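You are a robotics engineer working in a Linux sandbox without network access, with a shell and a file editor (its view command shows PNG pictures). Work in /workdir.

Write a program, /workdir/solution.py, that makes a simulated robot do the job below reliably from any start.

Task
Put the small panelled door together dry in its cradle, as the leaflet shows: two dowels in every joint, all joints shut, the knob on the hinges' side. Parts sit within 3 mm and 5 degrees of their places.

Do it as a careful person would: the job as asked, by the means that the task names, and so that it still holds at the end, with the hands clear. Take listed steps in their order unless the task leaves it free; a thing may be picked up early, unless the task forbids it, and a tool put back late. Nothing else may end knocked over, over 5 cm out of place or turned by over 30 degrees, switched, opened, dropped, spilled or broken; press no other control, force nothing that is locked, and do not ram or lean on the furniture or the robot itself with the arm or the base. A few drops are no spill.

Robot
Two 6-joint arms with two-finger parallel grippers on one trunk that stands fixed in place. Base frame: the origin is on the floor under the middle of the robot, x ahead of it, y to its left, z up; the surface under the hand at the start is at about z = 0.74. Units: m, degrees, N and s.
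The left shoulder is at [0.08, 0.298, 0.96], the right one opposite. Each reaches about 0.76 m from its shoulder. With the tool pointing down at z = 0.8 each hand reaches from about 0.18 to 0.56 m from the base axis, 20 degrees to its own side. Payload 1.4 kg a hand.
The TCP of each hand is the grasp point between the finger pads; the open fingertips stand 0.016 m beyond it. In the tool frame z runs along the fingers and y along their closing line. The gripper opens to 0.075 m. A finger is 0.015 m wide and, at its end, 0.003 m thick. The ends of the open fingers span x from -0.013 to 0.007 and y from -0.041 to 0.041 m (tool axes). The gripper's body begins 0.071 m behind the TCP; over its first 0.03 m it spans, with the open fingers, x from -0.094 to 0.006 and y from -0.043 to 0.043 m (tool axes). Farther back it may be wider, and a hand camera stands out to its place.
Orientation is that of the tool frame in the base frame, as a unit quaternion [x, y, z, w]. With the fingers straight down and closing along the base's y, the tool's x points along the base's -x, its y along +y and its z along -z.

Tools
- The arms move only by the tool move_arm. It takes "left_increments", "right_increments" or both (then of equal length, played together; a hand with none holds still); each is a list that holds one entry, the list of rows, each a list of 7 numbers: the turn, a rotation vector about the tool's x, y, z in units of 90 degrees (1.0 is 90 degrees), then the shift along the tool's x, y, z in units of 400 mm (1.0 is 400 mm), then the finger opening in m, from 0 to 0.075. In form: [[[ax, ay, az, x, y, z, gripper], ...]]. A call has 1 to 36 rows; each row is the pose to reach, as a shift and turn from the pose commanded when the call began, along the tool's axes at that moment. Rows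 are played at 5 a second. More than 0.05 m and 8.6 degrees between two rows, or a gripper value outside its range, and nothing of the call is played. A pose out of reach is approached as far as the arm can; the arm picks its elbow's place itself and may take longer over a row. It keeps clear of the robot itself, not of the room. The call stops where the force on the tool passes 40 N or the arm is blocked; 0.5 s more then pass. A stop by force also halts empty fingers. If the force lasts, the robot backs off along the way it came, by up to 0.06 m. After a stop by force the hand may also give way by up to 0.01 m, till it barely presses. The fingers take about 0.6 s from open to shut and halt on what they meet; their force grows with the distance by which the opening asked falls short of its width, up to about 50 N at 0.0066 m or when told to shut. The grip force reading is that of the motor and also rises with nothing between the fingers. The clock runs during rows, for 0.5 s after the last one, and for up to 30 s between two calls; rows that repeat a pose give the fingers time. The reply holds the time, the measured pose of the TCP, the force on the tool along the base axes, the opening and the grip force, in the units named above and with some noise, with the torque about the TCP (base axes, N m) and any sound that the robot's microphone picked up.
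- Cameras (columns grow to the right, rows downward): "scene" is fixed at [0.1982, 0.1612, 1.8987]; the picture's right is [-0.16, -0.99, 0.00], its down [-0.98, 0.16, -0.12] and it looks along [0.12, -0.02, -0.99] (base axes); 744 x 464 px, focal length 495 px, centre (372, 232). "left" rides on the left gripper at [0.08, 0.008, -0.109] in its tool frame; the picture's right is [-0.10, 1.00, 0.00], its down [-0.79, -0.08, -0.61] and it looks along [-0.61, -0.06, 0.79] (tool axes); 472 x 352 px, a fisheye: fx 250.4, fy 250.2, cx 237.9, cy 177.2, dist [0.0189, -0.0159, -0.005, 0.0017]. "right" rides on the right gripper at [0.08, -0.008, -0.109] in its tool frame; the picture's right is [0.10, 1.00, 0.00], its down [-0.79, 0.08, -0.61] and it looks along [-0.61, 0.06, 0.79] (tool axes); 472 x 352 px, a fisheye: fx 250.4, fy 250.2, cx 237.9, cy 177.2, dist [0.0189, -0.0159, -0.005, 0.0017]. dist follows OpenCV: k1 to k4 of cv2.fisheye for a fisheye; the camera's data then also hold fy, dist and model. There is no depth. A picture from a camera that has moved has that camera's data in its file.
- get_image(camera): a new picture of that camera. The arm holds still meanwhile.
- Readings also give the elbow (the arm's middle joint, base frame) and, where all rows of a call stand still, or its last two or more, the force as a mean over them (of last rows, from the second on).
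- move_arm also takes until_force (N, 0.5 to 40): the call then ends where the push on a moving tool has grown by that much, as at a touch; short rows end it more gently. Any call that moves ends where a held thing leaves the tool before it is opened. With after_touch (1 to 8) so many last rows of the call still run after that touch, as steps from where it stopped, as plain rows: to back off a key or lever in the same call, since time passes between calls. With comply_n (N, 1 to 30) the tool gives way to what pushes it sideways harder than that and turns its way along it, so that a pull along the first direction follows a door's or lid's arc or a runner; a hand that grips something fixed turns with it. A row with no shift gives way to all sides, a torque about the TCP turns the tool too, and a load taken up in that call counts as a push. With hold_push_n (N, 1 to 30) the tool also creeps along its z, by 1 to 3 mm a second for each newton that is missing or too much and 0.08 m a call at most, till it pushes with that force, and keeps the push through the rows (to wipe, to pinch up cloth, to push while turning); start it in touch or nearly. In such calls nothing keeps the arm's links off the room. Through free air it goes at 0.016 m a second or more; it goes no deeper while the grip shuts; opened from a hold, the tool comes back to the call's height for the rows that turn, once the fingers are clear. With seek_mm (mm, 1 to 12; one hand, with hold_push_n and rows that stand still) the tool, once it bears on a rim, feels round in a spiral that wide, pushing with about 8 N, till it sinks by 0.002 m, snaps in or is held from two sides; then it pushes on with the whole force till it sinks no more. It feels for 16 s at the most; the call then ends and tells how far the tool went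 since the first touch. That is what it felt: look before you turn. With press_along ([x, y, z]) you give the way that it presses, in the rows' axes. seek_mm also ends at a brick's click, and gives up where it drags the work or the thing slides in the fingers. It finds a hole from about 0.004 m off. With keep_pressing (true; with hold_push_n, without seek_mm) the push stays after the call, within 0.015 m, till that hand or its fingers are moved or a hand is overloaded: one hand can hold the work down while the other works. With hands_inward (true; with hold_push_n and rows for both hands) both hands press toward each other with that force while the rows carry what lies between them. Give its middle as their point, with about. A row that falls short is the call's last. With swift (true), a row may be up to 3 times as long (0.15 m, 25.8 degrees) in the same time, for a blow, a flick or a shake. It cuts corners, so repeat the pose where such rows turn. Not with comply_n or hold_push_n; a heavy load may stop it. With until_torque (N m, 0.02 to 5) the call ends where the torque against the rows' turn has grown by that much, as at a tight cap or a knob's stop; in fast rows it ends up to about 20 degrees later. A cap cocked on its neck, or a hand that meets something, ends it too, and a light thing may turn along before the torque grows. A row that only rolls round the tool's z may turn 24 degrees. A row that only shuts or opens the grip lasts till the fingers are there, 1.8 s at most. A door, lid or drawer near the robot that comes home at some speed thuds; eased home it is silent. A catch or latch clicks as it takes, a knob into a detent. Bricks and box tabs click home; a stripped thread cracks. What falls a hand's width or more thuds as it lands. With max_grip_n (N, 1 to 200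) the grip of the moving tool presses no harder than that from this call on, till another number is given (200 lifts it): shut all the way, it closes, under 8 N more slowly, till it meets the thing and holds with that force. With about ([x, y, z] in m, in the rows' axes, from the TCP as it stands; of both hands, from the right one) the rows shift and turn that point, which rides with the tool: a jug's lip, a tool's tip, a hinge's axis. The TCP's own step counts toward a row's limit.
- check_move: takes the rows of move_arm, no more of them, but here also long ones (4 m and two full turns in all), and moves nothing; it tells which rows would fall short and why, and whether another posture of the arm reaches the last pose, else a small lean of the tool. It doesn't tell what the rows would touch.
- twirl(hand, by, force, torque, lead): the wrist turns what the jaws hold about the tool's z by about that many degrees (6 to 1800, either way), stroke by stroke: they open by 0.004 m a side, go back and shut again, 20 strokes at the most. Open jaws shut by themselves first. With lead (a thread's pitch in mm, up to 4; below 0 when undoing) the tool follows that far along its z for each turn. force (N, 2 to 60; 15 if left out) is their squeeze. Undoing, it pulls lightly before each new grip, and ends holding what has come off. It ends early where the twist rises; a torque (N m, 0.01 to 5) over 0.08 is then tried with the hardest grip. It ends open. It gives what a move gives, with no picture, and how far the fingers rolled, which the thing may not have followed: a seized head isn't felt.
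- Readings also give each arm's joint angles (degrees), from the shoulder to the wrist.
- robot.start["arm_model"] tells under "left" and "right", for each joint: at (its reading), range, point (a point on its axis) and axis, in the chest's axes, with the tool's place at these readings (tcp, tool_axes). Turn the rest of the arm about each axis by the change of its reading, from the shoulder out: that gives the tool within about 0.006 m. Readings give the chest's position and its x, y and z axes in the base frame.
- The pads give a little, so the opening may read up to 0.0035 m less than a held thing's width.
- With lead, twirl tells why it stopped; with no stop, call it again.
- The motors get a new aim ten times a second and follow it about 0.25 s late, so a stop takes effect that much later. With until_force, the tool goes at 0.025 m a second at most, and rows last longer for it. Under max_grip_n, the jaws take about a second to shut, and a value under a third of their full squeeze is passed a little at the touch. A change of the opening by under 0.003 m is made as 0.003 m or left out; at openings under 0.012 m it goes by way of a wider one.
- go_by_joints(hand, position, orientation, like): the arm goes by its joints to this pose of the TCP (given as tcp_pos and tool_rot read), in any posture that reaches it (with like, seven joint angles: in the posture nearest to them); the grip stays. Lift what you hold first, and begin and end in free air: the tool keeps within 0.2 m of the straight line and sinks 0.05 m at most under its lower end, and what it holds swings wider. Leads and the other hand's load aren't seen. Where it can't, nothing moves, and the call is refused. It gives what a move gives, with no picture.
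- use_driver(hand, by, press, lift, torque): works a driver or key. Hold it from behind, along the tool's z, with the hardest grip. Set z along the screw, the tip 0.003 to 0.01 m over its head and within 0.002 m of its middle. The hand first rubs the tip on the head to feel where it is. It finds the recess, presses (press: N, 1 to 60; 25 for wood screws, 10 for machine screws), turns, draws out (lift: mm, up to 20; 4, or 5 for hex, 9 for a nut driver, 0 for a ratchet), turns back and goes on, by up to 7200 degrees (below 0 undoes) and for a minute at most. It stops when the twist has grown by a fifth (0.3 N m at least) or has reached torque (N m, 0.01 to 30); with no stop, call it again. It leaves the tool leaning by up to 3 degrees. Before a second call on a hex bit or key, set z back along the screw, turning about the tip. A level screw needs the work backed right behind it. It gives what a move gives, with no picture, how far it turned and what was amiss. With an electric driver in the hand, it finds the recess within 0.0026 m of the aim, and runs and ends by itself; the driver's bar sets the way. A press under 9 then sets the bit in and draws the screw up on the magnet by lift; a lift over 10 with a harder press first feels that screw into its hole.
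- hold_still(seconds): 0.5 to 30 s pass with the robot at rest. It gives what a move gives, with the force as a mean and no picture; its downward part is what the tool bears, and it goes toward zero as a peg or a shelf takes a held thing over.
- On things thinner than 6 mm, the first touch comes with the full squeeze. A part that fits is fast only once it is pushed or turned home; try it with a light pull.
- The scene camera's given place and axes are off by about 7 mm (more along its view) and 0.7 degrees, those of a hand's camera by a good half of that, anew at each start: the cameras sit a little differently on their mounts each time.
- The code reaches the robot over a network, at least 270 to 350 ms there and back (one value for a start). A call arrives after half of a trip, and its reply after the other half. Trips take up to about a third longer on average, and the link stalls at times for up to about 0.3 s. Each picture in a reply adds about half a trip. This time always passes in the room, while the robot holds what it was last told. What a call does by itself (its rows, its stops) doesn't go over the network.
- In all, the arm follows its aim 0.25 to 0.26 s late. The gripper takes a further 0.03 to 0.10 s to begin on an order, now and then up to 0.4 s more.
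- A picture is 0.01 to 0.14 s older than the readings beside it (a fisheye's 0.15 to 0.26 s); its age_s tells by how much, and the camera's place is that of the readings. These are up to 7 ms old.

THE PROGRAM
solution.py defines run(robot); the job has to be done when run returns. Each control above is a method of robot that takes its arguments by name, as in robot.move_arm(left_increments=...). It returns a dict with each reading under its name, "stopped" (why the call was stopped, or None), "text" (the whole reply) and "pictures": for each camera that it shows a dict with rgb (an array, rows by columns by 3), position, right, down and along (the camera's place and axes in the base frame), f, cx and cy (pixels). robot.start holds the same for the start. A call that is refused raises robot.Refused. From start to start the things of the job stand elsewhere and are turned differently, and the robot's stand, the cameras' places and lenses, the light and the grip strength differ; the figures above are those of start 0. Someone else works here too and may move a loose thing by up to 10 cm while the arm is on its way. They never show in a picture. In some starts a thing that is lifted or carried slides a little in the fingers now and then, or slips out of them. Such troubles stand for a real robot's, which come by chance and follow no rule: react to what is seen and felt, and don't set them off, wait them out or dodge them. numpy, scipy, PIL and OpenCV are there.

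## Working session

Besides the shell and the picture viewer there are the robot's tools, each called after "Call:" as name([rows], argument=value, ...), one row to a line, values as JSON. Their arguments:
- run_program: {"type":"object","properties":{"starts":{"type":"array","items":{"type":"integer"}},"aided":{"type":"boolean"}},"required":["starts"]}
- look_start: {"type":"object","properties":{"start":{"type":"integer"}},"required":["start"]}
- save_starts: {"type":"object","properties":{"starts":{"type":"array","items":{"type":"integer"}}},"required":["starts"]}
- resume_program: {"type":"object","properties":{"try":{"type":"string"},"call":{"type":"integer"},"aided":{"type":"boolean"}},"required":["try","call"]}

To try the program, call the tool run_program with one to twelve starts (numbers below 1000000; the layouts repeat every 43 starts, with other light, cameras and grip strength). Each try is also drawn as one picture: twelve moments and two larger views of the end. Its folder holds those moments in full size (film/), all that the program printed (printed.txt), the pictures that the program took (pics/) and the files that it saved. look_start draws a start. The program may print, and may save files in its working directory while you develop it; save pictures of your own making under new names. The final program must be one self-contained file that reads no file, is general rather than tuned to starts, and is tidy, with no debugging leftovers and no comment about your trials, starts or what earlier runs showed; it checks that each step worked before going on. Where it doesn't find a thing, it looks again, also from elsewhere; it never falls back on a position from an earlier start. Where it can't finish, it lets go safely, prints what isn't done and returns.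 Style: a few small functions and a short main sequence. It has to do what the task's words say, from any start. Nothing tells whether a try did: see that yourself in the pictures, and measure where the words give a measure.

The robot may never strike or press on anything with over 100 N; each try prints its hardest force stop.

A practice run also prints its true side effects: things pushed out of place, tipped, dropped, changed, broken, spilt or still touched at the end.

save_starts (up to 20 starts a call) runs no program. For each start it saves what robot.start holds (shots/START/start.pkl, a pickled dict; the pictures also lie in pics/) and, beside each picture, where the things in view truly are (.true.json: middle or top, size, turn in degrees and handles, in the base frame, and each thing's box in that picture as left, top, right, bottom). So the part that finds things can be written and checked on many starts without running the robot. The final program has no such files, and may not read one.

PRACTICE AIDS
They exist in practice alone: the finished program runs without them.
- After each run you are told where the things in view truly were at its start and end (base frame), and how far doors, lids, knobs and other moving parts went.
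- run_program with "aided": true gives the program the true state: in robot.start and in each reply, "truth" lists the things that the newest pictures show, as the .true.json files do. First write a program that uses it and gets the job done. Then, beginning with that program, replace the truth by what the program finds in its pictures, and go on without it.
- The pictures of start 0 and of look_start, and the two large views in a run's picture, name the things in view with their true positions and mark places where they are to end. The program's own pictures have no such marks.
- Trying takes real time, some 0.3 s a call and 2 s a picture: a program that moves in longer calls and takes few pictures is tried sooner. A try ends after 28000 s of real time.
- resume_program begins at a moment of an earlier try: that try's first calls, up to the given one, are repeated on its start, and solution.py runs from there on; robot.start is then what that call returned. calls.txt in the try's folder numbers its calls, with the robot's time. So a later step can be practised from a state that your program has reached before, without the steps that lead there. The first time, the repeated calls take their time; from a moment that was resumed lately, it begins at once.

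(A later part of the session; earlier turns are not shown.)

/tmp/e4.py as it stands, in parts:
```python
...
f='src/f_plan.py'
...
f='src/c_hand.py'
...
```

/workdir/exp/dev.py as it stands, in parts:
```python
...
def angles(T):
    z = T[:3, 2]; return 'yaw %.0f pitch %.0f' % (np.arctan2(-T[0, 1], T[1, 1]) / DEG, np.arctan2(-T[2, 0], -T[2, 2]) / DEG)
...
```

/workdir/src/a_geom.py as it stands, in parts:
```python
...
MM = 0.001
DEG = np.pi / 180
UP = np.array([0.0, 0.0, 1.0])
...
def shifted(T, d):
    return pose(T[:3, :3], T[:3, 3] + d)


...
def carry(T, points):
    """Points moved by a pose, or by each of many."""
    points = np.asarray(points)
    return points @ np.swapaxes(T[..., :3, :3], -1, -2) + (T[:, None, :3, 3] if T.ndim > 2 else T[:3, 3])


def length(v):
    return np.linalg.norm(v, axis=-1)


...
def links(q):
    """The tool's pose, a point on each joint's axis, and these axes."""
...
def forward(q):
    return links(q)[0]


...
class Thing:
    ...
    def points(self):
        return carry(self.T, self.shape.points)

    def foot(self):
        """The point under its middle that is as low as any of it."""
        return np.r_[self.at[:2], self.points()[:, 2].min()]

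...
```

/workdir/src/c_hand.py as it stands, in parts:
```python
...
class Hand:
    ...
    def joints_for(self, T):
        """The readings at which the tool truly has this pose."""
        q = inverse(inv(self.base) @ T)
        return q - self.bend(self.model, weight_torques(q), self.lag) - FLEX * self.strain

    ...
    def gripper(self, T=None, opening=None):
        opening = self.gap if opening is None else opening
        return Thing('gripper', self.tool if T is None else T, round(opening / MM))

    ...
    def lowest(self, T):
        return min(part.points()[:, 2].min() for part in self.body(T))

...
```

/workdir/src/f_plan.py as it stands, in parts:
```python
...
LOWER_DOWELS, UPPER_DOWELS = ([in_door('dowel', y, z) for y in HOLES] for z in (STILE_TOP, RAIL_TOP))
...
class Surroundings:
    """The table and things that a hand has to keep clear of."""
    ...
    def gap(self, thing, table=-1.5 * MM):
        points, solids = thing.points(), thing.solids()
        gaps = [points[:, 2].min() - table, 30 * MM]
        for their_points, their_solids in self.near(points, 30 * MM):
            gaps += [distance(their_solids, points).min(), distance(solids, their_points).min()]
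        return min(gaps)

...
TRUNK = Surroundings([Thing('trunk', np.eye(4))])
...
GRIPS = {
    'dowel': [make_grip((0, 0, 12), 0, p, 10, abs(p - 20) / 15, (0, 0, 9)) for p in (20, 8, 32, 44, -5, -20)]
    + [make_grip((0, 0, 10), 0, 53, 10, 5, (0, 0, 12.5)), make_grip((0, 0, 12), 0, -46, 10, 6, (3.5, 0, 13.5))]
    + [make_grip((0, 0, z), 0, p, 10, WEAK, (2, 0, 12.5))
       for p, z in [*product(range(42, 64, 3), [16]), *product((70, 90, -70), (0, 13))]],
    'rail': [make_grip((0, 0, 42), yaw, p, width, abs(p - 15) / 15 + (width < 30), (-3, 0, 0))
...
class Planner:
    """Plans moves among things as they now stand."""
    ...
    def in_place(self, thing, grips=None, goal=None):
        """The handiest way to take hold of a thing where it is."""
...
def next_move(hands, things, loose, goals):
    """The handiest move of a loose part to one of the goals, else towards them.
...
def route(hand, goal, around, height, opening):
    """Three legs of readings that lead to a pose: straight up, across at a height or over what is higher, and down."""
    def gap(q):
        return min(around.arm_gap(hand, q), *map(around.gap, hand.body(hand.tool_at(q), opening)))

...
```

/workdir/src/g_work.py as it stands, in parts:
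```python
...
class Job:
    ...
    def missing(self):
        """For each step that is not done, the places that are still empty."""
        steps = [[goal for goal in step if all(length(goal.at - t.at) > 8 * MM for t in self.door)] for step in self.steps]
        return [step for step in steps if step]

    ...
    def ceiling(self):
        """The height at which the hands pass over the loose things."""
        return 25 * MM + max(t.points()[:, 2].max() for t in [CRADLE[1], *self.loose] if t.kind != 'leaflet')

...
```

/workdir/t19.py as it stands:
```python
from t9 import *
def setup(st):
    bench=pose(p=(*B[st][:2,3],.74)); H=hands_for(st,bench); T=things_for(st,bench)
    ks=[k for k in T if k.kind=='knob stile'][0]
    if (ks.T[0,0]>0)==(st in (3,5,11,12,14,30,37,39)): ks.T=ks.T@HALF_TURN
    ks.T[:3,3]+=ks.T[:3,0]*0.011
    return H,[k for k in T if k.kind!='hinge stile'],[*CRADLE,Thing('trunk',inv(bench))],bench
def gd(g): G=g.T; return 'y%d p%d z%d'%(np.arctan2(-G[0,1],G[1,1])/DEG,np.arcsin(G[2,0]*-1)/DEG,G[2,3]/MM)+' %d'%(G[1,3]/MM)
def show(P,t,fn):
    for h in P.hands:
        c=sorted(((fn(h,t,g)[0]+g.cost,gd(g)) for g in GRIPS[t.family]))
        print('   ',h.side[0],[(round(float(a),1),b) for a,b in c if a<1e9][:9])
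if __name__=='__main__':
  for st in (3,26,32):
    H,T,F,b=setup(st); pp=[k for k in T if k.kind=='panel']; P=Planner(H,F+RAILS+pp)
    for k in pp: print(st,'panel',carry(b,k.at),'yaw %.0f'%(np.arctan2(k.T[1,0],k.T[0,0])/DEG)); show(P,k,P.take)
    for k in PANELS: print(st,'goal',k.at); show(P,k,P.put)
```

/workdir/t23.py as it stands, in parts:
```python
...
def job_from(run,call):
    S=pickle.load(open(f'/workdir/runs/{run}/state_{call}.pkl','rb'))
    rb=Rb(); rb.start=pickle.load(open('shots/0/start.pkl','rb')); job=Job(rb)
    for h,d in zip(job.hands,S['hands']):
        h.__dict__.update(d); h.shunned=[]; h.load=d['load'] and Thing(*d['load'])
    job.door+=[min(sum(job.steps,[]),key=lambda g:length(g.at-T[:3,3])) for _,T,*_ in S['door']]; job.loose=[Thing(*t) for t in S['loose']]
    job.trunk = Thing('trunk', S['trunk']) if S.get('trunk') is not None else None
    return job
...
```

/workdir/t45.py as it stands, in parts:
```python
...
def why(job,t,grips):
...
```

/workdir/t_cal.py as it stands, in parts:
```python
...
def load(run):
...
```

```bash
cd /workdir; grep -B14 "TROUBLE the right arm does not" runs/044_start103/log.txt | cut -c1-170
```

```text
    route 0 [48.3  0. ] [20. 20. 20. 20. 20. 20. 20. 20. 20. 10. 10. 10. 10. 10. 10. 10. 10. 10. 10. 10. 10. 10. 10. 10. 10. 10.  0.  0.  0.  0.] least 30
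  truth new 571 panel [395. 132. 839.] 90.0 0
  locate [ 1.1 -0.1 -0.1  0.1  0.2 -0. ] 0.64 1005
    route 0 [0. 0.] [0. 0. 0. 0. 0. 0. 0. 0. 0. 0.] least 30
  locate [ 0.9 -0.7 -0.1  0.1  0.2 -0. ] 0.63 1024
  seen middle rail [  0. 100.] -0.5 [-0.4  0.1  0.1 -0.   0.1 -0.2] 0.55 340
  seen end rail [-125.  100.] -0.3 [ 0.2 -0.2 -0.4 -0.   0.1 -0. ] 0.73 361
  seen end rail [125. 100.] -0.3 [ 0.1  0.3 -0.4 -0.   0.1 -0.3] 0.72 367
  seen panel [-62.5  99. ] -1.7 [-0.3 -0.1  0.4 -0.  -0.1 -0. ] 0.52 212
  seen panel [62.5 99. ] -0.2 [ 0.2 -0.3  0.1 -0.   0.   0.1] 0.56 227
MOVE @574 right dowel [-214.7 -354.3   20.2] yaw -25 pitch -46 -> [   0. -136.  155.] yaw -60 pitch -46 cost 16.5
    route 0 [0. 0.] [0. 0. 0. 0. 0. 0. 0. 0. 0. 0. 0. 0. 0. 0. 0. 0. 0. 0. 0. 0. 0. 0. 0. 0. 0. 0. 0. 0.] least 30
    route 0 [ 0.  61.8] [ 0.  0.  0.  0.  0.  0.  0.  0.  0.  0.  0.  0.  0. 10. 10. 10. 10.] least 29
  trouble in a move: the right arm does not follow
TROUBLE the right arm does not follow @ 577
--
    route 0 [0. 0.] [0. 0. 0. 0. 0. 0. 0. 0. 0. 0. 0. 0. 0. 0. 0. 0. 0. 0. 0. 0.] least 30
    route 0 [0. 0.] [0. 0. 0. 0. 0. 0. 0. 0. 0. 0. 0. 0. 0. 0. 0. 0. 0. 0. 0. 0. 0. 0. 0. 0. 0. 0. 0. 0. 0. 0. 0. 0.] least 30
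  locate [ 1.2 -0.2 -0.3  0.   0.2 -0. ] 0.65 1020
    route 0 [0. 0.] [0. 0. 0. 0. 0. 0. 0. 0. 0. 0.] least 30
  locate [ 0.9 -0.7 -0.3  0.2  0.2 -0.1] 0.63 1026
  seen middle rail [  0. 100.] -0.4 [-0.4  0.   0.1 -0.   0.1 -0.3] 0.58 341
  seen end rail [-125.  100.] -0.3 [ 0.1 -0.2 -0.4 -0.1  0.1 -0. ] 0.76 364
  seen end rail [125. 100.] -0.3 [ 0.1  0.3 -0.3  0.   0.1 -0.3] 0.72 369
  seen panel [-62.5  99. ] -1.4 [-0.2 -0.2  0.3 -0.  -0.  -0.1] 0.6 220
  seen panel [62.5 99. ] -0.0 [ 0.2 -0.   0.2 -0.   0.   0.1] 0.53 227
MOVE @673 right dowel [-214.8 -354.1   20.1] yaw -20 pitch -46 -> [   0. -136.  155.] yaw -60 pitch -46 cost 18.4
    route 0 [0. 0.] [0. 0. 0. 0. 0. 0. 0. 0. 0. 0. 0. 0. 0. 0. 0. 0. 0. 0. 0. 0. 0. 0. 0. 0. 0. 0. 0. 0.] least 30
    route 0 [ 0.  61.9] [ 0.  0.  0.  0.  0.  0.  0.  0.  0.  0.  0.  0.  0.  0. 10. 10. 10. 10.] least 29
  trouble in a move: the right arm does not follow
TROUBLE the right arm does not follow @ 676
```

```bash
cd /workdir; awk '/^MOVE @845/,/TROUBLE/' runs/044_start105/log.txt | cut -c1-150 | sed -n 14,62p | grep -v "^      steer [0-9]\.5\|steer 1[049] "; cat t23.py t45.py | head -60
```

```text
      steer 0 [-0.1 -0.3 -0.3] [-0.   0.1 -0.1  0.2 -0.1 -0.2]
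  shut 8.6 [ 0.  -0.4 -0.3  0.   0.1 -0.3]
  load [-0.3 -0.1  0.1  0.   0.1 -0. ] 0.79 30
    route 0 [68.6  0. ] [ 0.  0.  0.  0.  0.  0.  0.  0. 20. 20. 20. 50. 60. 60. 60. 60. 50.  0.  0.  0.] least 26
    route 0.06 [68.6  0. ] [ 0.  0.  0.  0.  0. 30. 80. 90. 90. 90. 90. 80. 60. 50. 40. 10.  0.  0.  0.  0.] least 28
    route 0.12 [68.6  0. ] [  0.   0.   0.   0.   0.  50. 100. 100. 100.  90.  70.   0.   0.   0.   0.   0.   0.   0.   0.   0.] least 30
    route 0.18 [68.6  0. ] [ 0.  0.  0.  0.  0. 50. 50. 50.  0.  0.  0.  0.  0.  0.  0.  0.  0.  0.  0.  0.] least 30
  load [-0.   0.   0.   0.   0.1  0. ] 0.69 30
    route 0 [0. 0.] [ 0.  0.  0.  0.  0.  0.  0. 10. 10. 30. 30. 30. 30.] least 30
  locate [ 0.5 -0.2 -0.2 -0.  -0.   0. ] 0.74 339
  load [-0. -0.  0. -0.  0. -0.] 0.71 30
  seat [-0.   0.2  0. ] 0.69 160
      steer 7 [ 0.8 -0.2  0.1] [-0.1  0.  -0.1 -0.   0.1  0.1]
  locate [ 0.7  0.1 -0.1  0.   0.  -0. ] 0.65 341
  load [ 0.  -0.1 -0.  -0.  -0.  -0. ] 0.42 30
  seat [-0.   0.2  0. ] 0.66 153
      steer 5 [ 0.4  0.7 -0.4] [-0.   0.2 -0.3  0.   0.  -0.1]
      steer 2 [ 0.5 -0.2 -0.3] [-0.  -0.   0.1 -0.1 -0.  -0.1]
      steer -1.5 [1.5 1.  2.9] [ 0.   0.  -0.6  0.3 -0.2  0.2]
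      steer -4 [2.3 2.1 5.6] [-0.  -0.4 -0.2 -0.3 -0.   0.3]
  press 7 0 [ 1.1  2.3 22.5] [ 0.6 -0.4  0.3] [1.7 2.  7.6]
  press 13 12 [ 1.6  2.3 22.5] [ 0.5 -0.5  0.1] [0.8 0.1 7.5]
  press 3 0 [ 0.6  0.7 21.9] [ 0.2 -0.3  0.2] [-0.9 -1.   1.4]
  locate [ 1.5 -0.6  0.  -0.1 -0.1  0. ] 0.66 332
  touch [ 1.2 -0.2  2.1] -0.56 3.2
  press 0 0 [-0.8 -1.3 19.7] [-0.3  0.   0.2] [-0.3 -0.2 -1.1]
    route 0 [40.  0.] [20. 20. 20. 20. 10.  0.  0.  0.  0.  0.  0.  0.  0.  0.  0.] least 30
  truth new 883 end rail [392. 143. 859.] -84.0 1
  truth new 883 dowel [390. 154. 913.] 169.0 1
  load [-0.1 -0.   0.8  0.1  1.  -0. ] 0.83 30
    route 0 [0. 0.] [ 0.  0.  0.  0.  0.  0.  0. 10. 10. 30. 30. 30. 30.] least 30
  locate [ 0.8  0.  -0.1 -0.  -0.1  0.1] 0.43 331
  locate [ 0.2 -4.4 -1.3  0.2 -0.1  0. ] 0.47 332
  locate [ 0.2 -4.5 -1.3  0.2 -0.1  0. ] 0.47 332
  load [-0.   0.1  0.   0.   0.   0. ] 0.28 30
  seat [-0.  0.  0.] 0.28 160
      steer 7 [4.2 5.2 9.1] [-0.  -0.8  0.1 -1.4 -0.  -0. ]
  truth new 895 middle rail [397.  19. 840.] -90.0 2
  truth new 895 panel [397.  81. 839.] -90.0 2
  truth new 895 panel [397. -44. 839.] -90.0 2
  truth new 895 dowel [398.   8. 894.] 134.0 2
from t19 import *
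def job_from(run,call):
    S=pickle.load(open(f'/workdir/runs/{run}/state_{call}.pkl','rb'))
    rb=Rb(); rb.start=pickle.load(open('shots/0/start.pkl','rb')); job=Job(rb)
    for h,d in zip(job.hands,S['hands']):
        h.__dict__.update(d); h.shunned=[]; h.load=d['load'] and Thing(*d['load'])
    job.door+=[min(sum(job.steps,[]),key=lambda g:length(g.at-T[:3,3])) for _,T,*_ in S['door']]; job.loose=[Thing(*t) for t in S['loose']]
    job.trunk = Thing('trunk', S['trunk']) if S.get('trunk') is not None else None
    return job
if __name__=='__main__':
    job=job_from('039_start18',897)
    P=Planner(job.hands,job.things)
    for t in job.loose:
        print(t.kind,t.at/MM,t.T[:3,2],t.T[:3,1])
        if t.kind=='dowel': show(P,t,P.take)
    d=[t for t in job.loose if t.kind=='dowel'][1]
    h=job.hands[1]
    for g in GRIPS['dowel']:
        poses=d.T@SYMMETRIES['dowel']@g.T; q=inverse(inv(h.base)@poses)-h.model[6:12]
        ok=(room(q)>2*DEG)&(poses[:,2,2]<-.4)&(abs(poses[:,2,1])<.4)
        print(gd(g),[(angles_(p),round(P.around(d).gap(h.gripper(p,.02))/MM,1),round(P.around(d).arm_gap(h,h.joints_for(p))/MM)) for p in poses[ok] for angles_ in [lambda T:(round(np.arctan2(-T[0,1],T[1,1])/DEG),round(np.arccos(-T[2,2])/DEG),round(T[2,1]/DEG))]])
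def angles(T): return 'yaw %.0f pitch %.0f' % (np.arctan2(-T[0, 1], T[1, 1]) / DEG, np.arctan2(-T[2, 0], -T[2, 2]) / DEG)
from t23 import *
def why(job,t,grips):
    P=Planner(job.hands,job.things); A=P.around(t)
    for h in job.hands:
        for name,g in grips:
            poses=t.T@SYMMETRIES[t.kind]@g.T; q=inverse(inv(h.base)@poses)-h.model[6:12]
            ok=(room(q)>2*DEG)&(poses[:,2,2]<-.3)&(abs(poses[:,2,1])<.4); rows=[]
            for p,qq in zip(poses[ok],q[ok]):
                G=h.gripper(p,g.width+.01); piv=t.foot()+.02*UP
                gaps={k.kind:round(Surroundings([k]).gap(G,-1)/MM,1) for k in job.things if k is not t}
                k=min(gaps,key=gaps.get)
                rows.append((angles(p)[4:].split()[0],'J3 %.0f J4 %.0f'%tuple(qq[2:4]/DEG),k[:5],float(gaps[k]),'tab %.0f'%(G.points()[:,2].min()/MM),'read %.0f'%(TRUNK.gap(h.gripper(h.foot@forward(h.joints_for(p)),g.width+.01),-1)/MM),'arm %.0f'%(A.arm_gap(h,h.joints_for(p))/MM),float(h.within_reach(shifted(p,.024*UP),piv,9)[1])))
            if rows: print(h.side[0],name,sorted(rows,key=lambda r:-r[3])[:2])
if __name__=='__main__':
    job=job_from('042_start52',78); t=[t for t in job.loose if t.kind=='dowel'][-1]; print([h.base[:3,3]/MM for h in job.hands])
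    why(job,t,[(gd(g),g) for g in GRIPS['dowel']])
    job=job_from('042_start84',max(int(f.split('_')[-1][:-4]) for f in glob.glob('runs/042_start84/state_*.pkl')))
    t=[t for t in job.loose if t.family=='rail'][0]; print([h.base[:3,3]/MM for h in job.hands])
    why(job,t,[(gd(g)+' x%d'%(g.T[0,3]/MM),g) for g in GRIPS['rail'] if g.T[1,1]>.5 or g.T[0,1]<-.5])
```

```bash
cd /workdir; sed -n '574,580p;673,678p' runs/044_start103/calls.txt | cut -c1-330; ls runs/044_start103 | head -30 | tr '\n' ' '; sed -n 1,110p src/a_geom.py
```

```text
574 1084.5 s get_image
575 1094.0 s move_arm
576 1097.1 s move_arm
577 1098.3 s move_arm
578 1100.3 s move_arm
579 1101.3 s go_by_joints
580 1104.2 s move_arm
673 1297.6 s get_image
674 1307.4 s move_arm
675 1310.8 s move_arm
676 1312.0 s move_arm
677 1314.0 s move_arm
678 1315.0 s go_by_joints
calls.txt film film.png log.txt pics printed.txt snaps.pkl solution.py state_1039.pkl state_116.pkl state_156.pkl state_191.pkl state_228.pkl state_267.pkl state_304.pkl state_382.pkl state_418.pkl state_459.pkl state_515.pkl state_567.pkl state_666.pkl state_765.pkl state_78.pkl state_809.pkl state_846.pkl state_885.pkl state_921.pkl state_957.pkl state_994.pkl """Puts the small panelled door together in its cradle.

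All places are kept in the bench frame: origin on the table under the middle of the cradle, y along the
cradle, z up. Things are found and followed by fitting their edges to the pictures.
"""
from contextlib import suppress
from dataclasses import dataclass, field, replace
from functools import cached_property, lru_cache
from itertools import combinations, cycle, islice, product

import cv2
import numpy as np
from scipy import ndimage
from scipy.optimize import least_squares
from scipy.spatial import ConvexHull
from scipy.spatial.transform import Rotation

MM = 0.001
DEG = np.pi / 180
UP = np.array([0.0, 0.0, 1.0])


class Trouble(Exception):
    """A step did not work."""


class NoWay(Trouble):
    """An arm cannot get somewhere."""


class Stopped(Trouble):
    """An arm met more resistance than the robot lets it push against."""


# ---------------------------------------------------------------- poses

def rx(a):
    c, s = np.cos(a), np.sin(a)
    return np.array([[1, 0, 0], [0, c, -s], [0, s, c]])


def ry(a):
    c, s = np.cos(a), np.sin(a)
    return np.array([[c, 0, s], [0, 1, 0], [-s, 0, c]])


def rz(a):
    c, s = np.cos(a), np.sin(a)
    return np.array([[c, -s, 0], [s, c, 0], [0, 0, 1]])


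def pose(R=np.eye(3), p=(0, 0, 0)):
    T = np.eye(4)
    T[:3, :3], T[:3, 3] = R, p
    return T


def inv(T):
    return pose(T[:3, :3].T, -T[:3, :3].T @ T[:3, 3])


def twist(x):
    """The pose for a shift and a rotation vector."""
    return pose(cv2.Rodrigues(np.array(x[3:], float))[0], x[:3])


def twists(rows):
    poses = np.tile(np.eye(4), (len(rows), 1, 1))
    poses[:, :3, :3], poses[:, :3, 3] = Rotation.from_rotvec(rows[:, 3:]).as_matrix(), rows[:, :3]
    return poses


def untwist(T):
    return np.r_[T[:3, 3], Rotation.from_matrix(T[:3, :3]).as_rotvec()]


def offset(A, B):
    """Shift and rotation vector that lead from A to B, in the outer axes."""
    return untwist(pose(B[:3, :3] @ A[:3, :3].T, B[:3, 3] - A[:3, 3]))


def shifted(T, d):
    return pose(T[:3, :3], T[:3, 3] + d)


def turned(T, point, turn):
    """A pose turned about a point by a rotation vector."""
    return pose(p=point) @ twist(np.r_[0, 0, 0, turn]) @ pose(p=-point) @ T


def levelled(T):
    """The upright pose at the same place whose y has the same heading."""
    return pose(rz(np.arctan2(-T[0, 1], T[1, 1])), T[:3, 3])


def carry(T, points):
    """Points moved by a pose, or by each of many."""
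    points = np.asarray(points)
    return points @ np.swapaxes(T[..., :3, :3], -1, -2) + (T[:, None, :3, 3] if T.ndim > 2 else T[:3, 3])


def length(v):
    return np.linalg.norm(v, axis=-1)


def pointing(yaw, pitch, roll=0.0):
    """Tool axes: fingers down, leaning by pitch towards the heading yaw."""
    return rz(yaw) @ ry(-pitch) @ rx(roll) @ np.diag([-1.0, 1.0, -1.0])
```

```bash
cd /workdir; grep -A12 "^MOVE @7[67]" runs/044_start103/log.txt | cut -c1-150 | head -16; grep "^right\|^left" runs/044_start103/log.txt | head -2; sed -n 110,175p src/a_geom.py
```

```text
MOVE @772 right dowel [ -69.1 -347.9   20.5] yaw -2 pitch 20 -> [   0. -136.  155.] yaw 30 pitch 20 cost 3.4
    route 0 [0. 0.] [0. 0. 0. 0. 0. 0. 0. 0. 0. 0. 0. 0. 0. 0. 0. 0. 0. 0. 0. 0. 0. 0. 0. 0. 0. 0. 0. 0.] least 30
    route 0 [ 0.  11.5] [0. 0. 0. 0. 0. 0. 0. 0. 0. 0. 0. 0. 0. 0. 0. 0. 0. 0. 0. 0. 0.] least 26
  hover [-1.1  0.1  0.5  0.   0.1  0. ] 0.81 48
      steer 28.339112931095954 [-1.9  0.  -0.5] [-0.1 -0.2  0.3  0.1  0.2 -0. ]
      steer 22.339112931095954 [-0.1  0.5  0.9] [ 0.  -0.1 -0.3  0.5  0.1 -0.1]
      steer 8 [ 1.1  0.1 -0.3] [ 0.1  0.3 -0.3  0.  -0.1  0. ]
      steer 4 [-0.6 -0.4 -1. ] [-0.   0.1  0.2 -0.2 -0.1  0.1]
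      steer 1.5 [ 0.1  0.3 -0.2] [ 0.1  0.1 -0.1  0.  -0.1 -0. ]
      steer 0 [ 0.6 -0.2  0.4] [ 0.   0.1 -0.2  0.2 -0.1  0. ]
  shut 8.4 [ 0.7 -0.  -0.3 -0.1 -0.1  0.1]
  load [ 0.2  0.   0.2 -0.1  0.   0. ] 0.73 26
    route 0 [68.8  0. ] [ 0.  0.  0.  0.  0.  0.  0.  0.  0.  0.  0.  0. 30. 30. 30. 20. 20.] least 30
left 13 13 [-329.6  232.2  218.5] [ 0.   0.4  0.2  0.9 -2.  -0.1]
right 12 10 [-323.1 -371.1  219.9] [ 0.   0.7  0.3  1.9 -0.5 -2.3]

# ---------------------------------------------------------------- an arm, from its foot

JOINT_LOW = np.array([-148, -88, -62, -178, -88, -118]) * DEG
JOINT_HIGH = np.array([148, 118, 85, -0.8, 88, 118]) * DEG
WRIST_TO_TCP = np.array([0.044, 0, 0.1663])


def links(q):
    """The tool's pose, a point on each joint's axis, and these axes."""
    turret = rz(q[0])
    shoulder = turret @ [0.02, 0, 0]
    elbow = shoulder + turret @ ry(q[1]) @ [0, 0, 0.264]
    wrist = elbow + turret @ ry(q[1] + q[2]) @ [0.245, 0, 0.06]
    pitched = turret @ ry(q[1] + q[2] + q[3])
    centre = wrist + pitched @ [0, 0, -0.074]
    R = pitched @ rx(q[4]) @ rz(q[5]) @ pointing(0, 0)
    return (pose(R, centre + R @ WRIST_TO_TCP), np.array([0 * UP, shoulder, elbow, wrist, centre, centre]),
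            np.array([UP, turret[:, 1], turret[:, 1], turret[:, 1], pitched[:, 0], -R[:, 2]]))


def forward(q):
    return links(q)[0]


def jacobian(q):
    T, points, axes = links(q)
    return np.vstack([np.cross(axes, T[:3, 3] - points).T, axes.T])


def inverse(T):
    """Joint angles for a tool pose, or for each of many; the elbow is straight where a pose is too far."""
    x, y, z = (T[..., :3, 3] - T[..., :3, :3] @ WRIST_TO_TCP).T
    turn = np.arctan2(y, x)
    ahead, left, up = np.moveaxis(T[..., :3, :3] * (-1, 1, -1), (-2, -1), (0, 1))
    ahead, left = np.cos(turn) * ahead + np.sin(turn) * left, np.cos(turn) * left - np.sin(turn) * ahead
    pitch = np.arctan2(ahead[2], up[2])
    out, high = np.hypot(x, y) - 0.02 + 0.074 * np.sin(pitch), z + 0.074 * np.cos(pitch)
    upper, lower = 0.264, np.hypot(0.245, 0.06)
    bend = np.arccos(np.clip((out ** 2 + high ** 2 - upper ** 2 - lower ** 2) / (2 * upper * lower), -1, 1))
    shoulder = np.arctan2(out, high) - np.arctan2(lower * np.sin(bend), upper + lower * np.cos(bend))
    elbow = bend - np.arctan2(0.245, 0.06)
    return np.array([turn, shoulder, elbow, pitch - shoulder - elbow,
                     np.arcsin(np.clip(-left[2], -1, 1)), np.arctan2(left[0], left[1])]).T


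def room(q):
    """The least angle that any joint has left."""
    return np.minimum(q - JOINT_LOW, JOINT_HIGH - q).min(-1)


def weight_torques(q):
    """About what each joint bears of the arm's own weight."""
    T, points, axes = links(q)
    centres = np.vstack([(points[1:5] + points[2:6]) / 2, carry(T, [-0.035, 0, -0.095])])
    weights = np.triu(np.ones((6, 5)), -1) * [14.4, 9.6, 4.6, 3.9, 7.4]
    levers = weights @ centres - weights.sum(1)[:, None] * points
    return levers[:, 0] * axes[:, 1] - levers[:, 1] * axes[:, 0]


# ---------------------------------------------------------------- shapes, given in mm

def line(a, b, step=4):
    """Samples of a straight edge: rows of point and direction."""
    a, span = np.array(a, float), np.subtract(b, a)
    n = max(1, round(length(span) / step))
```

```bash
cd /workdir; export OMP_NUM_THREADS=1; head -12 t19.py; cat > t51.py <<'E'
from t45 import *
job=job_from('044_start103',567)
m=next_move(job.hands,job.things,job.loose,UPPER_DOWELS)
h=m.hand
print(h.side,m.thing.at/MM,angles(m.start),m.cost, h.joints_for(m.start)/DEG)
rise = m.thing.points()[:, 2].max() + 18 * MM - h.lowest(m.start)
T=shifted(m.start,rise*UP)
up,across,down=route(h,T,Surroundings(job.things),job.ceiling(),0.03)
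for q in across[-8:]+down:
    R=h.foot@forward(q); pts=carry(h.foot,links(q)[1])
    print(q/DEG,R[:3,3]/MM,round(TRUNK.gap(h.gripper(R,.03),-1)/MM), 'wrist',pts[3]/MM, pts[4]/MM)
print([ (t.kind,t.at/MM) for t in job.loose])
E
python t51.py; grep -n "trunk" src/a_geom.py
```

```text
from t9 import *
def setup(st):
    bench=pose(p=(*B[st][:2,3],.74)); H=hands_for(st,bench); T=things_for(st,bench)
    ks=[k for k in T if k.kind=='knob stile'][0]
    if (ks.T[0,0]>0)==(st in (3,5,11,12,14,30,37,39)): ks.T=ks.T@HALF_TURN
    ks.T[:3,3]+=ks.T[:3,0]*0.011
    return H,[k for k in T if k.kind!='hinge stile'],[*CRADLE,Thing('trunk',inv(bench))],bench
def gd(g): G=g.T; return 'y%d p%d z%d'%(np.arctan2(-G[0,1],G[1,1])/DEG,np.arcsin(G[2,0]*-1)/DEG,G[2,3]/MM)+' %d'%(G[1,3]/MM)
def show(P,t,fn):
    for h in P.hands:
        c=sorted(((fn(h,t,g)[0]+g.cost,gd(g)) for g in GRIPS[t.family]))
        print('   ',h.side[0],[(round(float(a),1),b) for a,b in c if a<1e9][:9])
right [-214.71 -354.26   20.17] yaw -25 pitch -46 16.484500461472937 [-11.9   46.01  33.33 -35.38  10.    -7.33]
    route 0 [ 0.   61.83] [ 0.  0.  0.  0.  0.  0.  0.  0.  0.  0.  0.  0.  0. 10. 10. 10. 10.] least 29
[-35.41  12.85  24.6  -12.8    5.72  -1.42] [ 208.67 -384.04  916.83] 30 wrist [ 312.41 -479.45 1116.02] [ 287.25 -461.56 1048.76]
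[-32.04  14.79  25.75 -13.14   6.34  -2.27] [ 209.26 -369.71  909.57] 30 wrist [ 324.97 -465.82 1101.59] [ 296.1  -447.75 1035.9 ]
[-28.67  16.73  26.9  -13.48   6.96  -3.13] [ 208.39 -355.46  902.8 ] 30 wrist [ 336.15 -450.98 1087.21] [ 303.54 -433.15 1023.22]
[-25.3   18.67  28.05 -13.82   7.58  -3.98] [ 206.1  -341.44  896.53] 30 wrist [ 345.84 -435.1  1072.9 ] [ 309.5  -417.92 1010.77]
[-21.91  19.31  28.26 -11.94   8.21  -4.84] [ 202.49 -327.75  900.84] 30 wrist [ 353.99 -418.24 1068.79] [ 314.   -402.16 1008.64]
[-18.54  21.14  29.53 -12.29   8.83  -5.7 ] [ 197.51 -314.65  895.62] 30 wrist [ 360.47 -400.77 1054.74] [ 316.91 -386.16  996.73]
[-15.17  22.98  30.79 -12.65   9.45  -6.55] [ 191.31 -302.2   890.94] 26 wrist [ 365.24 -382.77 1040.87] [ 318.27 -370.03  985.13]
[-11.8   24.82  32.06 -13.    10.07  -7.4 ] [ 183.97 -290.51  886.8 ] 23 wrist [ 368.29 -364.42 1027.22] [ 318.09 -353.93  973.88]
[-11.82  27.74  33.02 -16.91  10.06  -7.39] [ 183.96 -290.57  868.65] 6 wrist [ 368.23 -364.49 1009.15] [ 318.04 -353.99  955.79]
[-11.83  30.87  33.71 -20.71  10.05  -7.38] [ 183.81 -290.61  850.61] 2 wrist [ 368.11 -364.56  991.04] [ 317.92 -354.04  937.7 ]
[-11.85  34.19  34.11 -24.4   10.04  -7.37] [ 183.64 -290.65  832.58] 1 wrist [ 367.98 -364.62  972.94] [ 317.77 -354.08  919.62]
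[-11.86  37.66  34.21 -27.95  10.02  -7.36] [ 183.45 -290.69  814.55] 1 wrist [ 367.84 -364.68  954.85] [ 317.61 -354.12  901.54]
[('leaflet', array([ 209.14, -297.2 ,   10.  ])), ('rack', array([  20.19, -325.45,   11.  ])), ('knob stile', array([-130.92, -159.25,   22.5 ])), ('stand', array([-56.44, 318.1 ,  14.  ])), ('dowel', array([ -60.28, -269.16,   20.5 ])), ('dowel', array([ -68.62, -187.86,   20.46])), ('dowel', array([ -68.88, -347.84,   20.7 ])), ('dowel', array([ 147.04, -179.74,   20.84])), ('dowel', array([-214.71, -354.26,   20.17])), ('dowel', array([  23.31, -495.95,   21.22]))]
301:    'trunk': Shape([(-60, 161, -422, 422, 790, 850), (10, 115, 250, 350, 850, 1000), (10, 115, -350, -250, 850, 1000)],
```

```bash
cd /workdir; export OMP_NUM_THREADS=1; grep -A14 "^MOVE.*-214" runs/044_start103/log.txt | tail -15 | cut -c1-150; cat > t52.py <<'E'
from t45 import *
for call in (567,666,994):
    job=job_from('044_start103',call)
    S=pickle.load(open(f'/workdir/runs/044_start103/state_{call}.pkl','rb'))
    for h,d in zip(job.hands,S['hands']): h.shunned=d['shunned']
    m=next_move(job.hands,job.things,job.loose,job.missing()[0])
    h=m.hand
    print(h.side,m.thing.at/MM,angles(m.start),m.cost, h.joints_for(m.start)/DEG)
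    for o in (20,26,32):
        print(o,[round(TRUNK.gap(h.gripper(h.foot@forward(h.joints_for(shifted(m.start,z*MM*UP))),o*MM),-1)/MM,1) for z in (0,10,20,30,40,50,70)])
E
python t52.py
```

```text
MOVE @809 right dowel [-214.9 -354.2   20. ] yaw -8 pitch -46 -> [  0. -11. 155.] yaw 150 pitch -46 cost 20.6
    route 0 [40. 52.] [30. 30. 30. 30. 10.  0.  0.  0.  0.  0.  0.  0.  0.] least 13
  truth new 813 dowel [394. -66. 894.] -16.0 0
  hover [ 0.8 -0.6  0.  -0.1  0.1 -0.3] 0.81 48
      steer 34.66656759210024 [-1.5 -0.4  0.5] [ 0.1 -0.   0.2  0.1 -0.2  0. ]
      steer 28.666567592100243 [-2.4  0.7  0.9] [ 0.3 -0.1  0.4  0.1 -0.  -0. ]
      steer 16.666567592100243 [-0.6  0.4  0.3] [ 0.1 -0.2  0.3 -0.1  0.  -0.1]
      steer 8 [-0.3  0.   0.1] [ 0.  -0.   0.1 -0.  -0.  -0.1]
      steer 4 [-0.3 -0.2  0.3] [-0.2  0.  -0.   0.1  0.  -0.1]
      steer 1.5 [ 0.2 -0.5 -0.6] [-0.2  0.1 -0.1 -0.1 -0.  -0.1]
      steer 0 [ 1.5 -0.1 -0.6] [ 0.   0.3 -0.4  0.2  0.   0.1]
  shut 8.4 [ 1.5 -0.4 -0.6  0.1  0.  -0.2]
  load [-0.5 -0.   0.1  0.2 -0.1  0. ] 0.68 19
    route 0 [69.9  0. ] [71.  71.  71.   1.6  1.6 10.  10.  60.  60.  70.  70.  70.  70.  70.  70.  60.  50.  40.  40.  20.   0.   0.   0.   0. ] leas
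    route 0.06 [69.9  0. ] [71.  81.5 81.6 81.6 81.6 11.1  0.   0.   0.  10.  50.  50.  50.   0.   0.   0.   0.   0.   0.   0.   0.   0.   0.   0. ] l
right [-214.71 -354.26   20.17] yaw -25 pitch -46 16.484500461472937 [-11.9   46.01  33.33 -35.38  10.    -7.33]
20 [np.float64(12.2), np.float64(7.9), np.float64(3.5), np.float64(3.1), np.float64(3.2), np.float64(3.3), np.float64(3.5)]
26 [np.float64(11.0), np.float64(6.6), np.float64(2.3), np.float64(1.9), np.float64(2.0), np.float64(2.1), np.float64(2.3)]
32 [np.float64(11.1), np.float64(6.7), np.float64(2.2), np.float64(0.7), np.float64(0.8), np.float64(0.9), np.float64(1.1)]
right [-214.82 -354.13   20.07] yaw -20 pitch -46 18.68791803336744 [ -8.56  46.12  32.66 -34.62   8.71  -6.  ]
20 [np.float64(12.8), np.float64(8.4), np.float64(3.3), np.float64(3.4), np.float64(3.5), np.float64(3.6), np.float64(3.8)]
26 [np.float64(12.5), np.float64(7.8), np.float64(2.8), np.float64(2.5), np.float64(2.6), np.float64(2.7), np.float64(2.9)]
32 [np.float64(11.5), np.float64(6.8), np.float64(2.1), np.float64(1.5), np.float64(1.6), np.float64(1.7), np.float64(1.9)]
left [-130.9  -159.19   22.5 ] yaw -83 pitch -0 4.061207922257439 [-66.44  65.57 -38.2  -28.9    0.84 -16.81]
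20 [30.0, 30.0, 30.0, 30.0, 30.0, 30.0, 30.0]
26 [30.0, 30.0, 30.0, 30.0, 30.0, 30.0, 30.0]
32 [30.0, 30.0, 30.0, 30.0, 30.0, 30.0, 30.0]
```

```bash
cd /workdir; export OMP_NUM_THREADS=1; grep "^MOVE\|TROUBLE\|^left\|^right" runs/044_start89/log.txt | cut -c1-140 | head -24; cat > t53.py <<'E'
from t45 import *
import glob
calls=sorted(int(f.split('_')[-1][:-4]) for f in glob.glob('runs/044_start89/state_*.pkl')); print(calls)
for call in calls[:1]+calls[6:7]:
    job=job_from('044_start89',call)
    t=min((t for t in job.loose if t.kind=='dowel'),key=lambda t:length(t.at-np.array([.139,-.049,.02])))
    P=Planner(job.hands,job.things); m=P.in_place(t); print(call,len(job.door),t.at/MM,m.cost, m.hand and (m.hand.side,angles(m.start)))
    why(job,t,[(gd(g),g) for g in GRIPS['dowel'] if 40<np.arcsin(-g.T[2,0])/DEG<72])
E
python t53.py | cut -c1-220
```

```text
left 12 11 [-506.7  233.5  216.3] [ 0.   0.8 -2.2 -2.9 -1.4  1. ]
right 12 10 [-478.9 -369.   218.6] [ 0.   0.   0.   1.3 -1.9  0.1]
MOVE @75 left dowel [-76.7  44.4  20.1] yaw -8 pitch 20 -> [  0. 114.  45.] yaw -15 pitch 20 cost 3.2
MOVE @111 right dowel [ 121.2 -486.8   20.9] yaw -6 pitch 32 -> [   0. -136.   45.] yaw 30 pitch 32 cost 5.3
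MOVE @149 right dowel [  -2.1 -416.    29.2] yaw -18 pitch 20 -> [   0. -114.   45.] yaw -0 pitch 20 cost 3.9
MOVE @184 right dowel [ 101.3 -369.1   20.9] yaw 7 pitch 32 -> [  0. -11.  45.] yaw 30 pitch 32 cost 4.8
MOVE @245 left dowel [-228.8  -81.3   20.1] yaw -56 pitch 20 -> [  0. 136.  45.] yaw -0 pitch 20 cost 3.2
MOVE @307 left dowel [-155.3  -74.    19.9] yaw -43 pitch 20 -> [ 0. 11. 45.] yaw -15 pitch 20 cost 3.4
MOVE @378 left middle rail [189.3 139.1  55. ] yaw 7 pitch 64 -> [  0.   0. 100.] yaw -0 pitch 64 cost 4.8
MOVE @417 left end rail [-158.3  133.6   55. ] yaw -37 pitch 28 -> [  0. 125. 100.] yaw -0 pitch 28 cost 1.8
TROUBLE the end rail does not go in @ 628
left 10 21 [-506.5  233.3  216. ] [ 0.   0.7 -1.9 -2.9 -1.4  1. ]
right 12 19 [-479.2 -368.7  217.9] [ 0.   0.1 -0.2  1.5 -1.8  0.2]
MOVE @706 left end rail [-159.   132.2   55.3] yaw -37 pitch 52 -> [  0. 125. 100.] yaw -0 pitch 52 cost 3.7
MOVE @743 left end rail [-204.3  355.7   55. ] yaw 20 pitch 15 -> table [-211.1  -65.1   55. ] yaw -90 pitch 15 cost 1.1
MOVE @775 right end rail [-210.6  -66.6   55. ] yaw 90 pitch 28 -> [   0. -125.  100.] yaw -0 pitch 28 cost 2.2
MOVE @824 left panel [-87.3 261.4  66.2] yaw -115 pitch -40 -> [  0.  -62.5  99. ] yaw 90 pitch -40 cost 21.0
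MOVE @893 left panel [-35.7 370.7  66. ] yaw 65 pitch 41 -> [ 0.  62.5 99. ] yaw -90 pitch 40 cost 22.2
TROUBLE things round the panel are not where they were @ 903
left 11 32 [-506.6  233.6  214.8] [ 0.   0.8 -2.2 -2.6 -1.4  1. ]
right 12 31 [-479.1 -368.6  217.7] [ 0.   0.2 -0.1  1.5 -1.8  0.3]
MOVE @986 left panel [-42.4 373.6  66.3] yaw 65 pitch 40 -> [ 0.  62.5 99. ] yaw -90 pitch 40 cost 23.1
MOVE @1116 right dowel [  85.6 -497.    20.6] yaw -8 pitch 32 -> [   0. -136.  155.] yaw 30 pitch 32 cost 4.6
MOVE @1173 left dowel [-198.4 -113.8   20.1] yaw -54 pitch 20 -> [  0. 136. 155.] yaw -0 pitch 20 cost 3.3
[75, 111, 149, 184, 245, 307, 368, 417, 699, 743, 775, 814, 893, 979, 1107, 1173, 1231, 1312, 1352, 1413, 1494, 1576]
75 2 [139.03 -50.86  20.65] inf None
l y0 p53 z17 0 [('-33', 'J3 -59 J4 -71', 'hinge', -11.0, 'tab 23', 'read 30', 'arm 30', 0.5), ('-18', 'J3 -58 J4 -72', 'hinge', -11.0, 'tab 23', 'read 30', 'arm 30', 0.0)]
l y0 p54 z24 0 [('-33', 'J3 -56 J4 -73', 'hinge', -11.8, 'tab 31', 'read 30', 'arm 30', 0.0), ('-18', 'J3 -55 J4 -74', 'hinge', -12.5, 'tab 31', 'read 30', 'arm 30', 0.0)]
l y0 p57 z24 0 [('-3', 'J3 -57 J4 -74', 'hinge', -9.1, 'tab 22', 'read 30', 'arm 30', 0.0), ('-33', 'J3 -46 J4 -82', 'hinge', -11.8, 'tab 22', 'read 30', 'arm 30', 0.0)]
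l y0 p59 z23 0 [('-3', 'J3 -48 J4 -83', 'cradl', -11.5, 'tab 13', 'read 30', 'arm 30', 0.0), ('-48', 'J3 -51 J4 -81', 'cradl', -11.7, 'tab 13', 'read 30', 'arm 30', 0.0)]
l y0 p62 z23 0 [('-48', 'J3 -44 J4 -89', 'cradl', -9.1, 'tab 4', 'read 30', 'arm 30', 0.0), ('-33', 'J3 -33 J4 -97', 'hinge', -12.2, 'tab 4', 'read 30', 'arm 30', 0.0)]
l y0 p70 z6 0 [('-18', 'J3 -25 J4 -114', 'hinge', -8.9, 'tab -32', 'read 30', 'arm 30', 0.0), ('12', 'J3 -53 J4 -91', 'hinge', -9.8, 'tab -32', 'read 30', 'arm 30', 0.0)]
l y0 p70 z19 0 [('-63', 'J3 -58 J4 -86', 'cradl', 0.7, 'tab -19', 'read 30', 'arm 30', 0.0), ('-18', 'J3 -24 J4 -113', 'hinge', -10.7, 'tab -19', 'read 30', 'arm 30', 0.0)]
r y0 p53 z17 0 [('42', 'J3 -53 J4 -79', 'hinge', -9.5, 'tab 23', 'read 30', 'arm 30', 0.0), ('12', 'J3 -53 J4 -79', 'hinge', -11.8, 'tab 23', 'read 30', 'arm 30', 0.0)]
r y0 p51 z25 0 [('27', 'J3 -55 J4 -75', 'hinge', -5.6, 'tab 31', 'read 30', 'arm 30', 0.0)]
r y0 p54 z24 0 [('42', 'J3 -51 J4 -80', 'hinge', -9.5, 'tab 31', 'read 30', 'arm 30', 0.0), ('27', 'J3 -45 J4 -84', 'hinge', -11.7, 'tab 31', 'read 30', 'arm 30', 0.0)]
r y0 p57 z24 0 [('42', 'J3 -43 J4 -88', 'hinge', -9.5, 'tab 22', 'read 30', 'arm 30', 0.0), ('12', 'J3 -43 J4 -88', 'hinge', -11.6, 'tab 22', 'read 30', 'arm 30', 0.0)]
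r y0 p59 z23 0 [('57', 'J3 -52 J4 -83', 'cradl', -2.7, 'tab 13', 'read 30', 'arm 30', 0.0), ('-3', 'J3 -52 J4 -83', 'cradl', -11.5, 'tab 13', 'read 30', 'arm 30', 0.0)]
r y0 p62 z23 0 [('57', 'J3 -45 J4 -91', 'cradl', -2.7, 'tab 4', 'read 30', 'arm 30', 0.0), ('27', 'J3 -28 J4 -106', 'hinge', -11.8, 'tab 4', 'read 30', 'arm 30', 0.0)]
r y0 p70 z6 0 [('57', 'J3 -36 J4 -108', 'cradl', 0.3, 'tab -32', 'read 30', 'arm 30', 0.0), ('12', 'J3 -25 J4 -119', 'hinge', -9.8, 'tab -32', 'read 30', 'arm 30', 0.0)]
r y0 p70 z19 0 [('57', 'J3 -35 J4 -107', 'cradl', -2.7, 'tab -19', 'read 30', 'arm 30', 0.0), ('12', 'J3 -24 J4 -117', 'hinge', -11.9, 'tab -19', 'read 30', 'arm 30', 0.0)]
368 8 [139.03 -50.86  20.65] inf None
l y0 p53 z17 0 [('-33', 'J3 -59 J4 -71', 'hinge', -11.0, 'tab 23', 'read 30', 'arm 30', 0.5), ('-18', 'J3 -58 J4 -72', 'hinge', -11.0, 'tab 23', 'read 30', 'arm 30', 0.0)]
l y0 p54 z24 0 [('-33', 'J3 -56 J4 -73', 'hinge', -11.8, 'tab 31', 'read 30', 'arm 30', 0.0), ('-18', 'J3 -55 J4 -74', 'hinge', -12.5, 'tab 31', 'read 30', 'arm 30', 0.0)]
l y0 p57 z24 0 [('-3', 'J3 -57 J4 -74', 'hinge', -9.1, 'tab 22', 'read 30', 'arm 30', 0.0), ('-33', 'J3 -46 J4 -82', 'hinge', -11.8, 'tab 22', 'read 30', 'arm 30', 0.0)]
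l y0 p59 z23 0 [('-3', 'J3 -48 J4 -83', 'cradl', -11.5, 'tab 13', 'read 30', 'arm 30', 0.0), ('-48', 'J3 -51 J4 -81', 'cradl', -11.7, 'tab 13', 'read 30', 'arm 30', 0.0)]
l y0 p62 z23 0 [('-48', 'J3 -44 J4 -89', 'cradl', -9.1, 'tab 4', 'read 30', 'arm 30', 0.0), ('-33', 'J3 -33 J4 -97', 'hinge', -12.2, 'tab 4', 'read 30', 'arm 30', 0.0)]
l y0 p70 z6 0 [('-18', 'J3 -25 J4 -114', 'hinge', -8.9, 'tab -32', 'read 30', 'arm 19', 0.0), ('12', 'J3 -53 J4 -91', 'hinge', -9.8, 'tab -32', 'read 30', 'arm 20', 0.0)]
l y0 p70 z19 0 [('-63', 'J3 -58 J4 -86', 'cradl', 0.7, 'tab -19', 'read 30', 'arm 30', 0.0), ('-18', 'J3 -24 J4 -113', 'hinge', -10.7, 'tab -19', 'read 30', 'arm 30', 0.0)]
r y0 p53 z17 0 [('42', 'J3 -53 J4 -79', 'hinge', -9.5, 'tab 23', 'read 30', 'arm 30', 0.0), ('12', 'J3 -53 J4 -79', 'hinge', -11.8, 'tab 23', 'read 30', 'arm 30', 0.0)]
r y0 p51 z25 0 [('27', 'J3 -55 J4 -75', 'hinge', -5.6, 'tab 31', 'read 30', 'arm 30', 0.0)]
r y0 p54 z24 0 [('42', 'J3 -51 J4 -80', 'hinge', -9.5, 'tab 31', 'read 30', 'arm 30', 0.0), ('27', 'J3 -45 J4 -84', 'hinge', -11.7, 'tab 31', 'read 30', 'arm 30', 0.0)]
r y0 p57 z24 0 [('42', 'J3 -43 J4 -88', 'hinge', -9.5, 'tab 22', 'read 30', 'arm 30', 0.0), ('12', 'J3 -43 J4 -88', 'hinge', -11.6, 'tab 22', 'read 30', 'arm 30', 0.0)]
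r y0 p59 z23 0 [('57', 'J3 -52 J4 -83', 'cradl', -2.7, 'tab 13', 'read 30', 'arm 30', 0.0), ('-3', 'J3 -52 J4 -83', 'cradl', -11.5, 'tab 13', 'read 30', 'arm 30', 0.0)]
r y0 p62 z23 0 [('57', 'J3 -45 J4 -91', 'cradl', -2.7, 'tab 4', 'read 30', 'arm 30', 0.0), ('27', 'J3 -28 J4 -106', 'hinge', -11.8, 'tab 4', 'read 30', 'arm 30', 0.0)]
r y0 p70 z6 0 [('57', 'J3 -36 J4 -108', 'cradl', 0.3, 'tab -32', 'read 30', 'arm 30', 0.0), ('12', 'J3 -25 J4 -119', 'hinge', -9.8, 'tab -32', 'read 30', 'arm 30', 0.0)]
r y0 p70 z19 0 [('57', 'J3 -35 J4 -107', 'cradl', -2.7, 'tab -19', 'read 30', 'arm 30', 0.0), ('12', 'J3 -24 J4 -117', 'hinge', -11.9, 'tab -19', 'read 30', 'arm 30', 0.0)]
```

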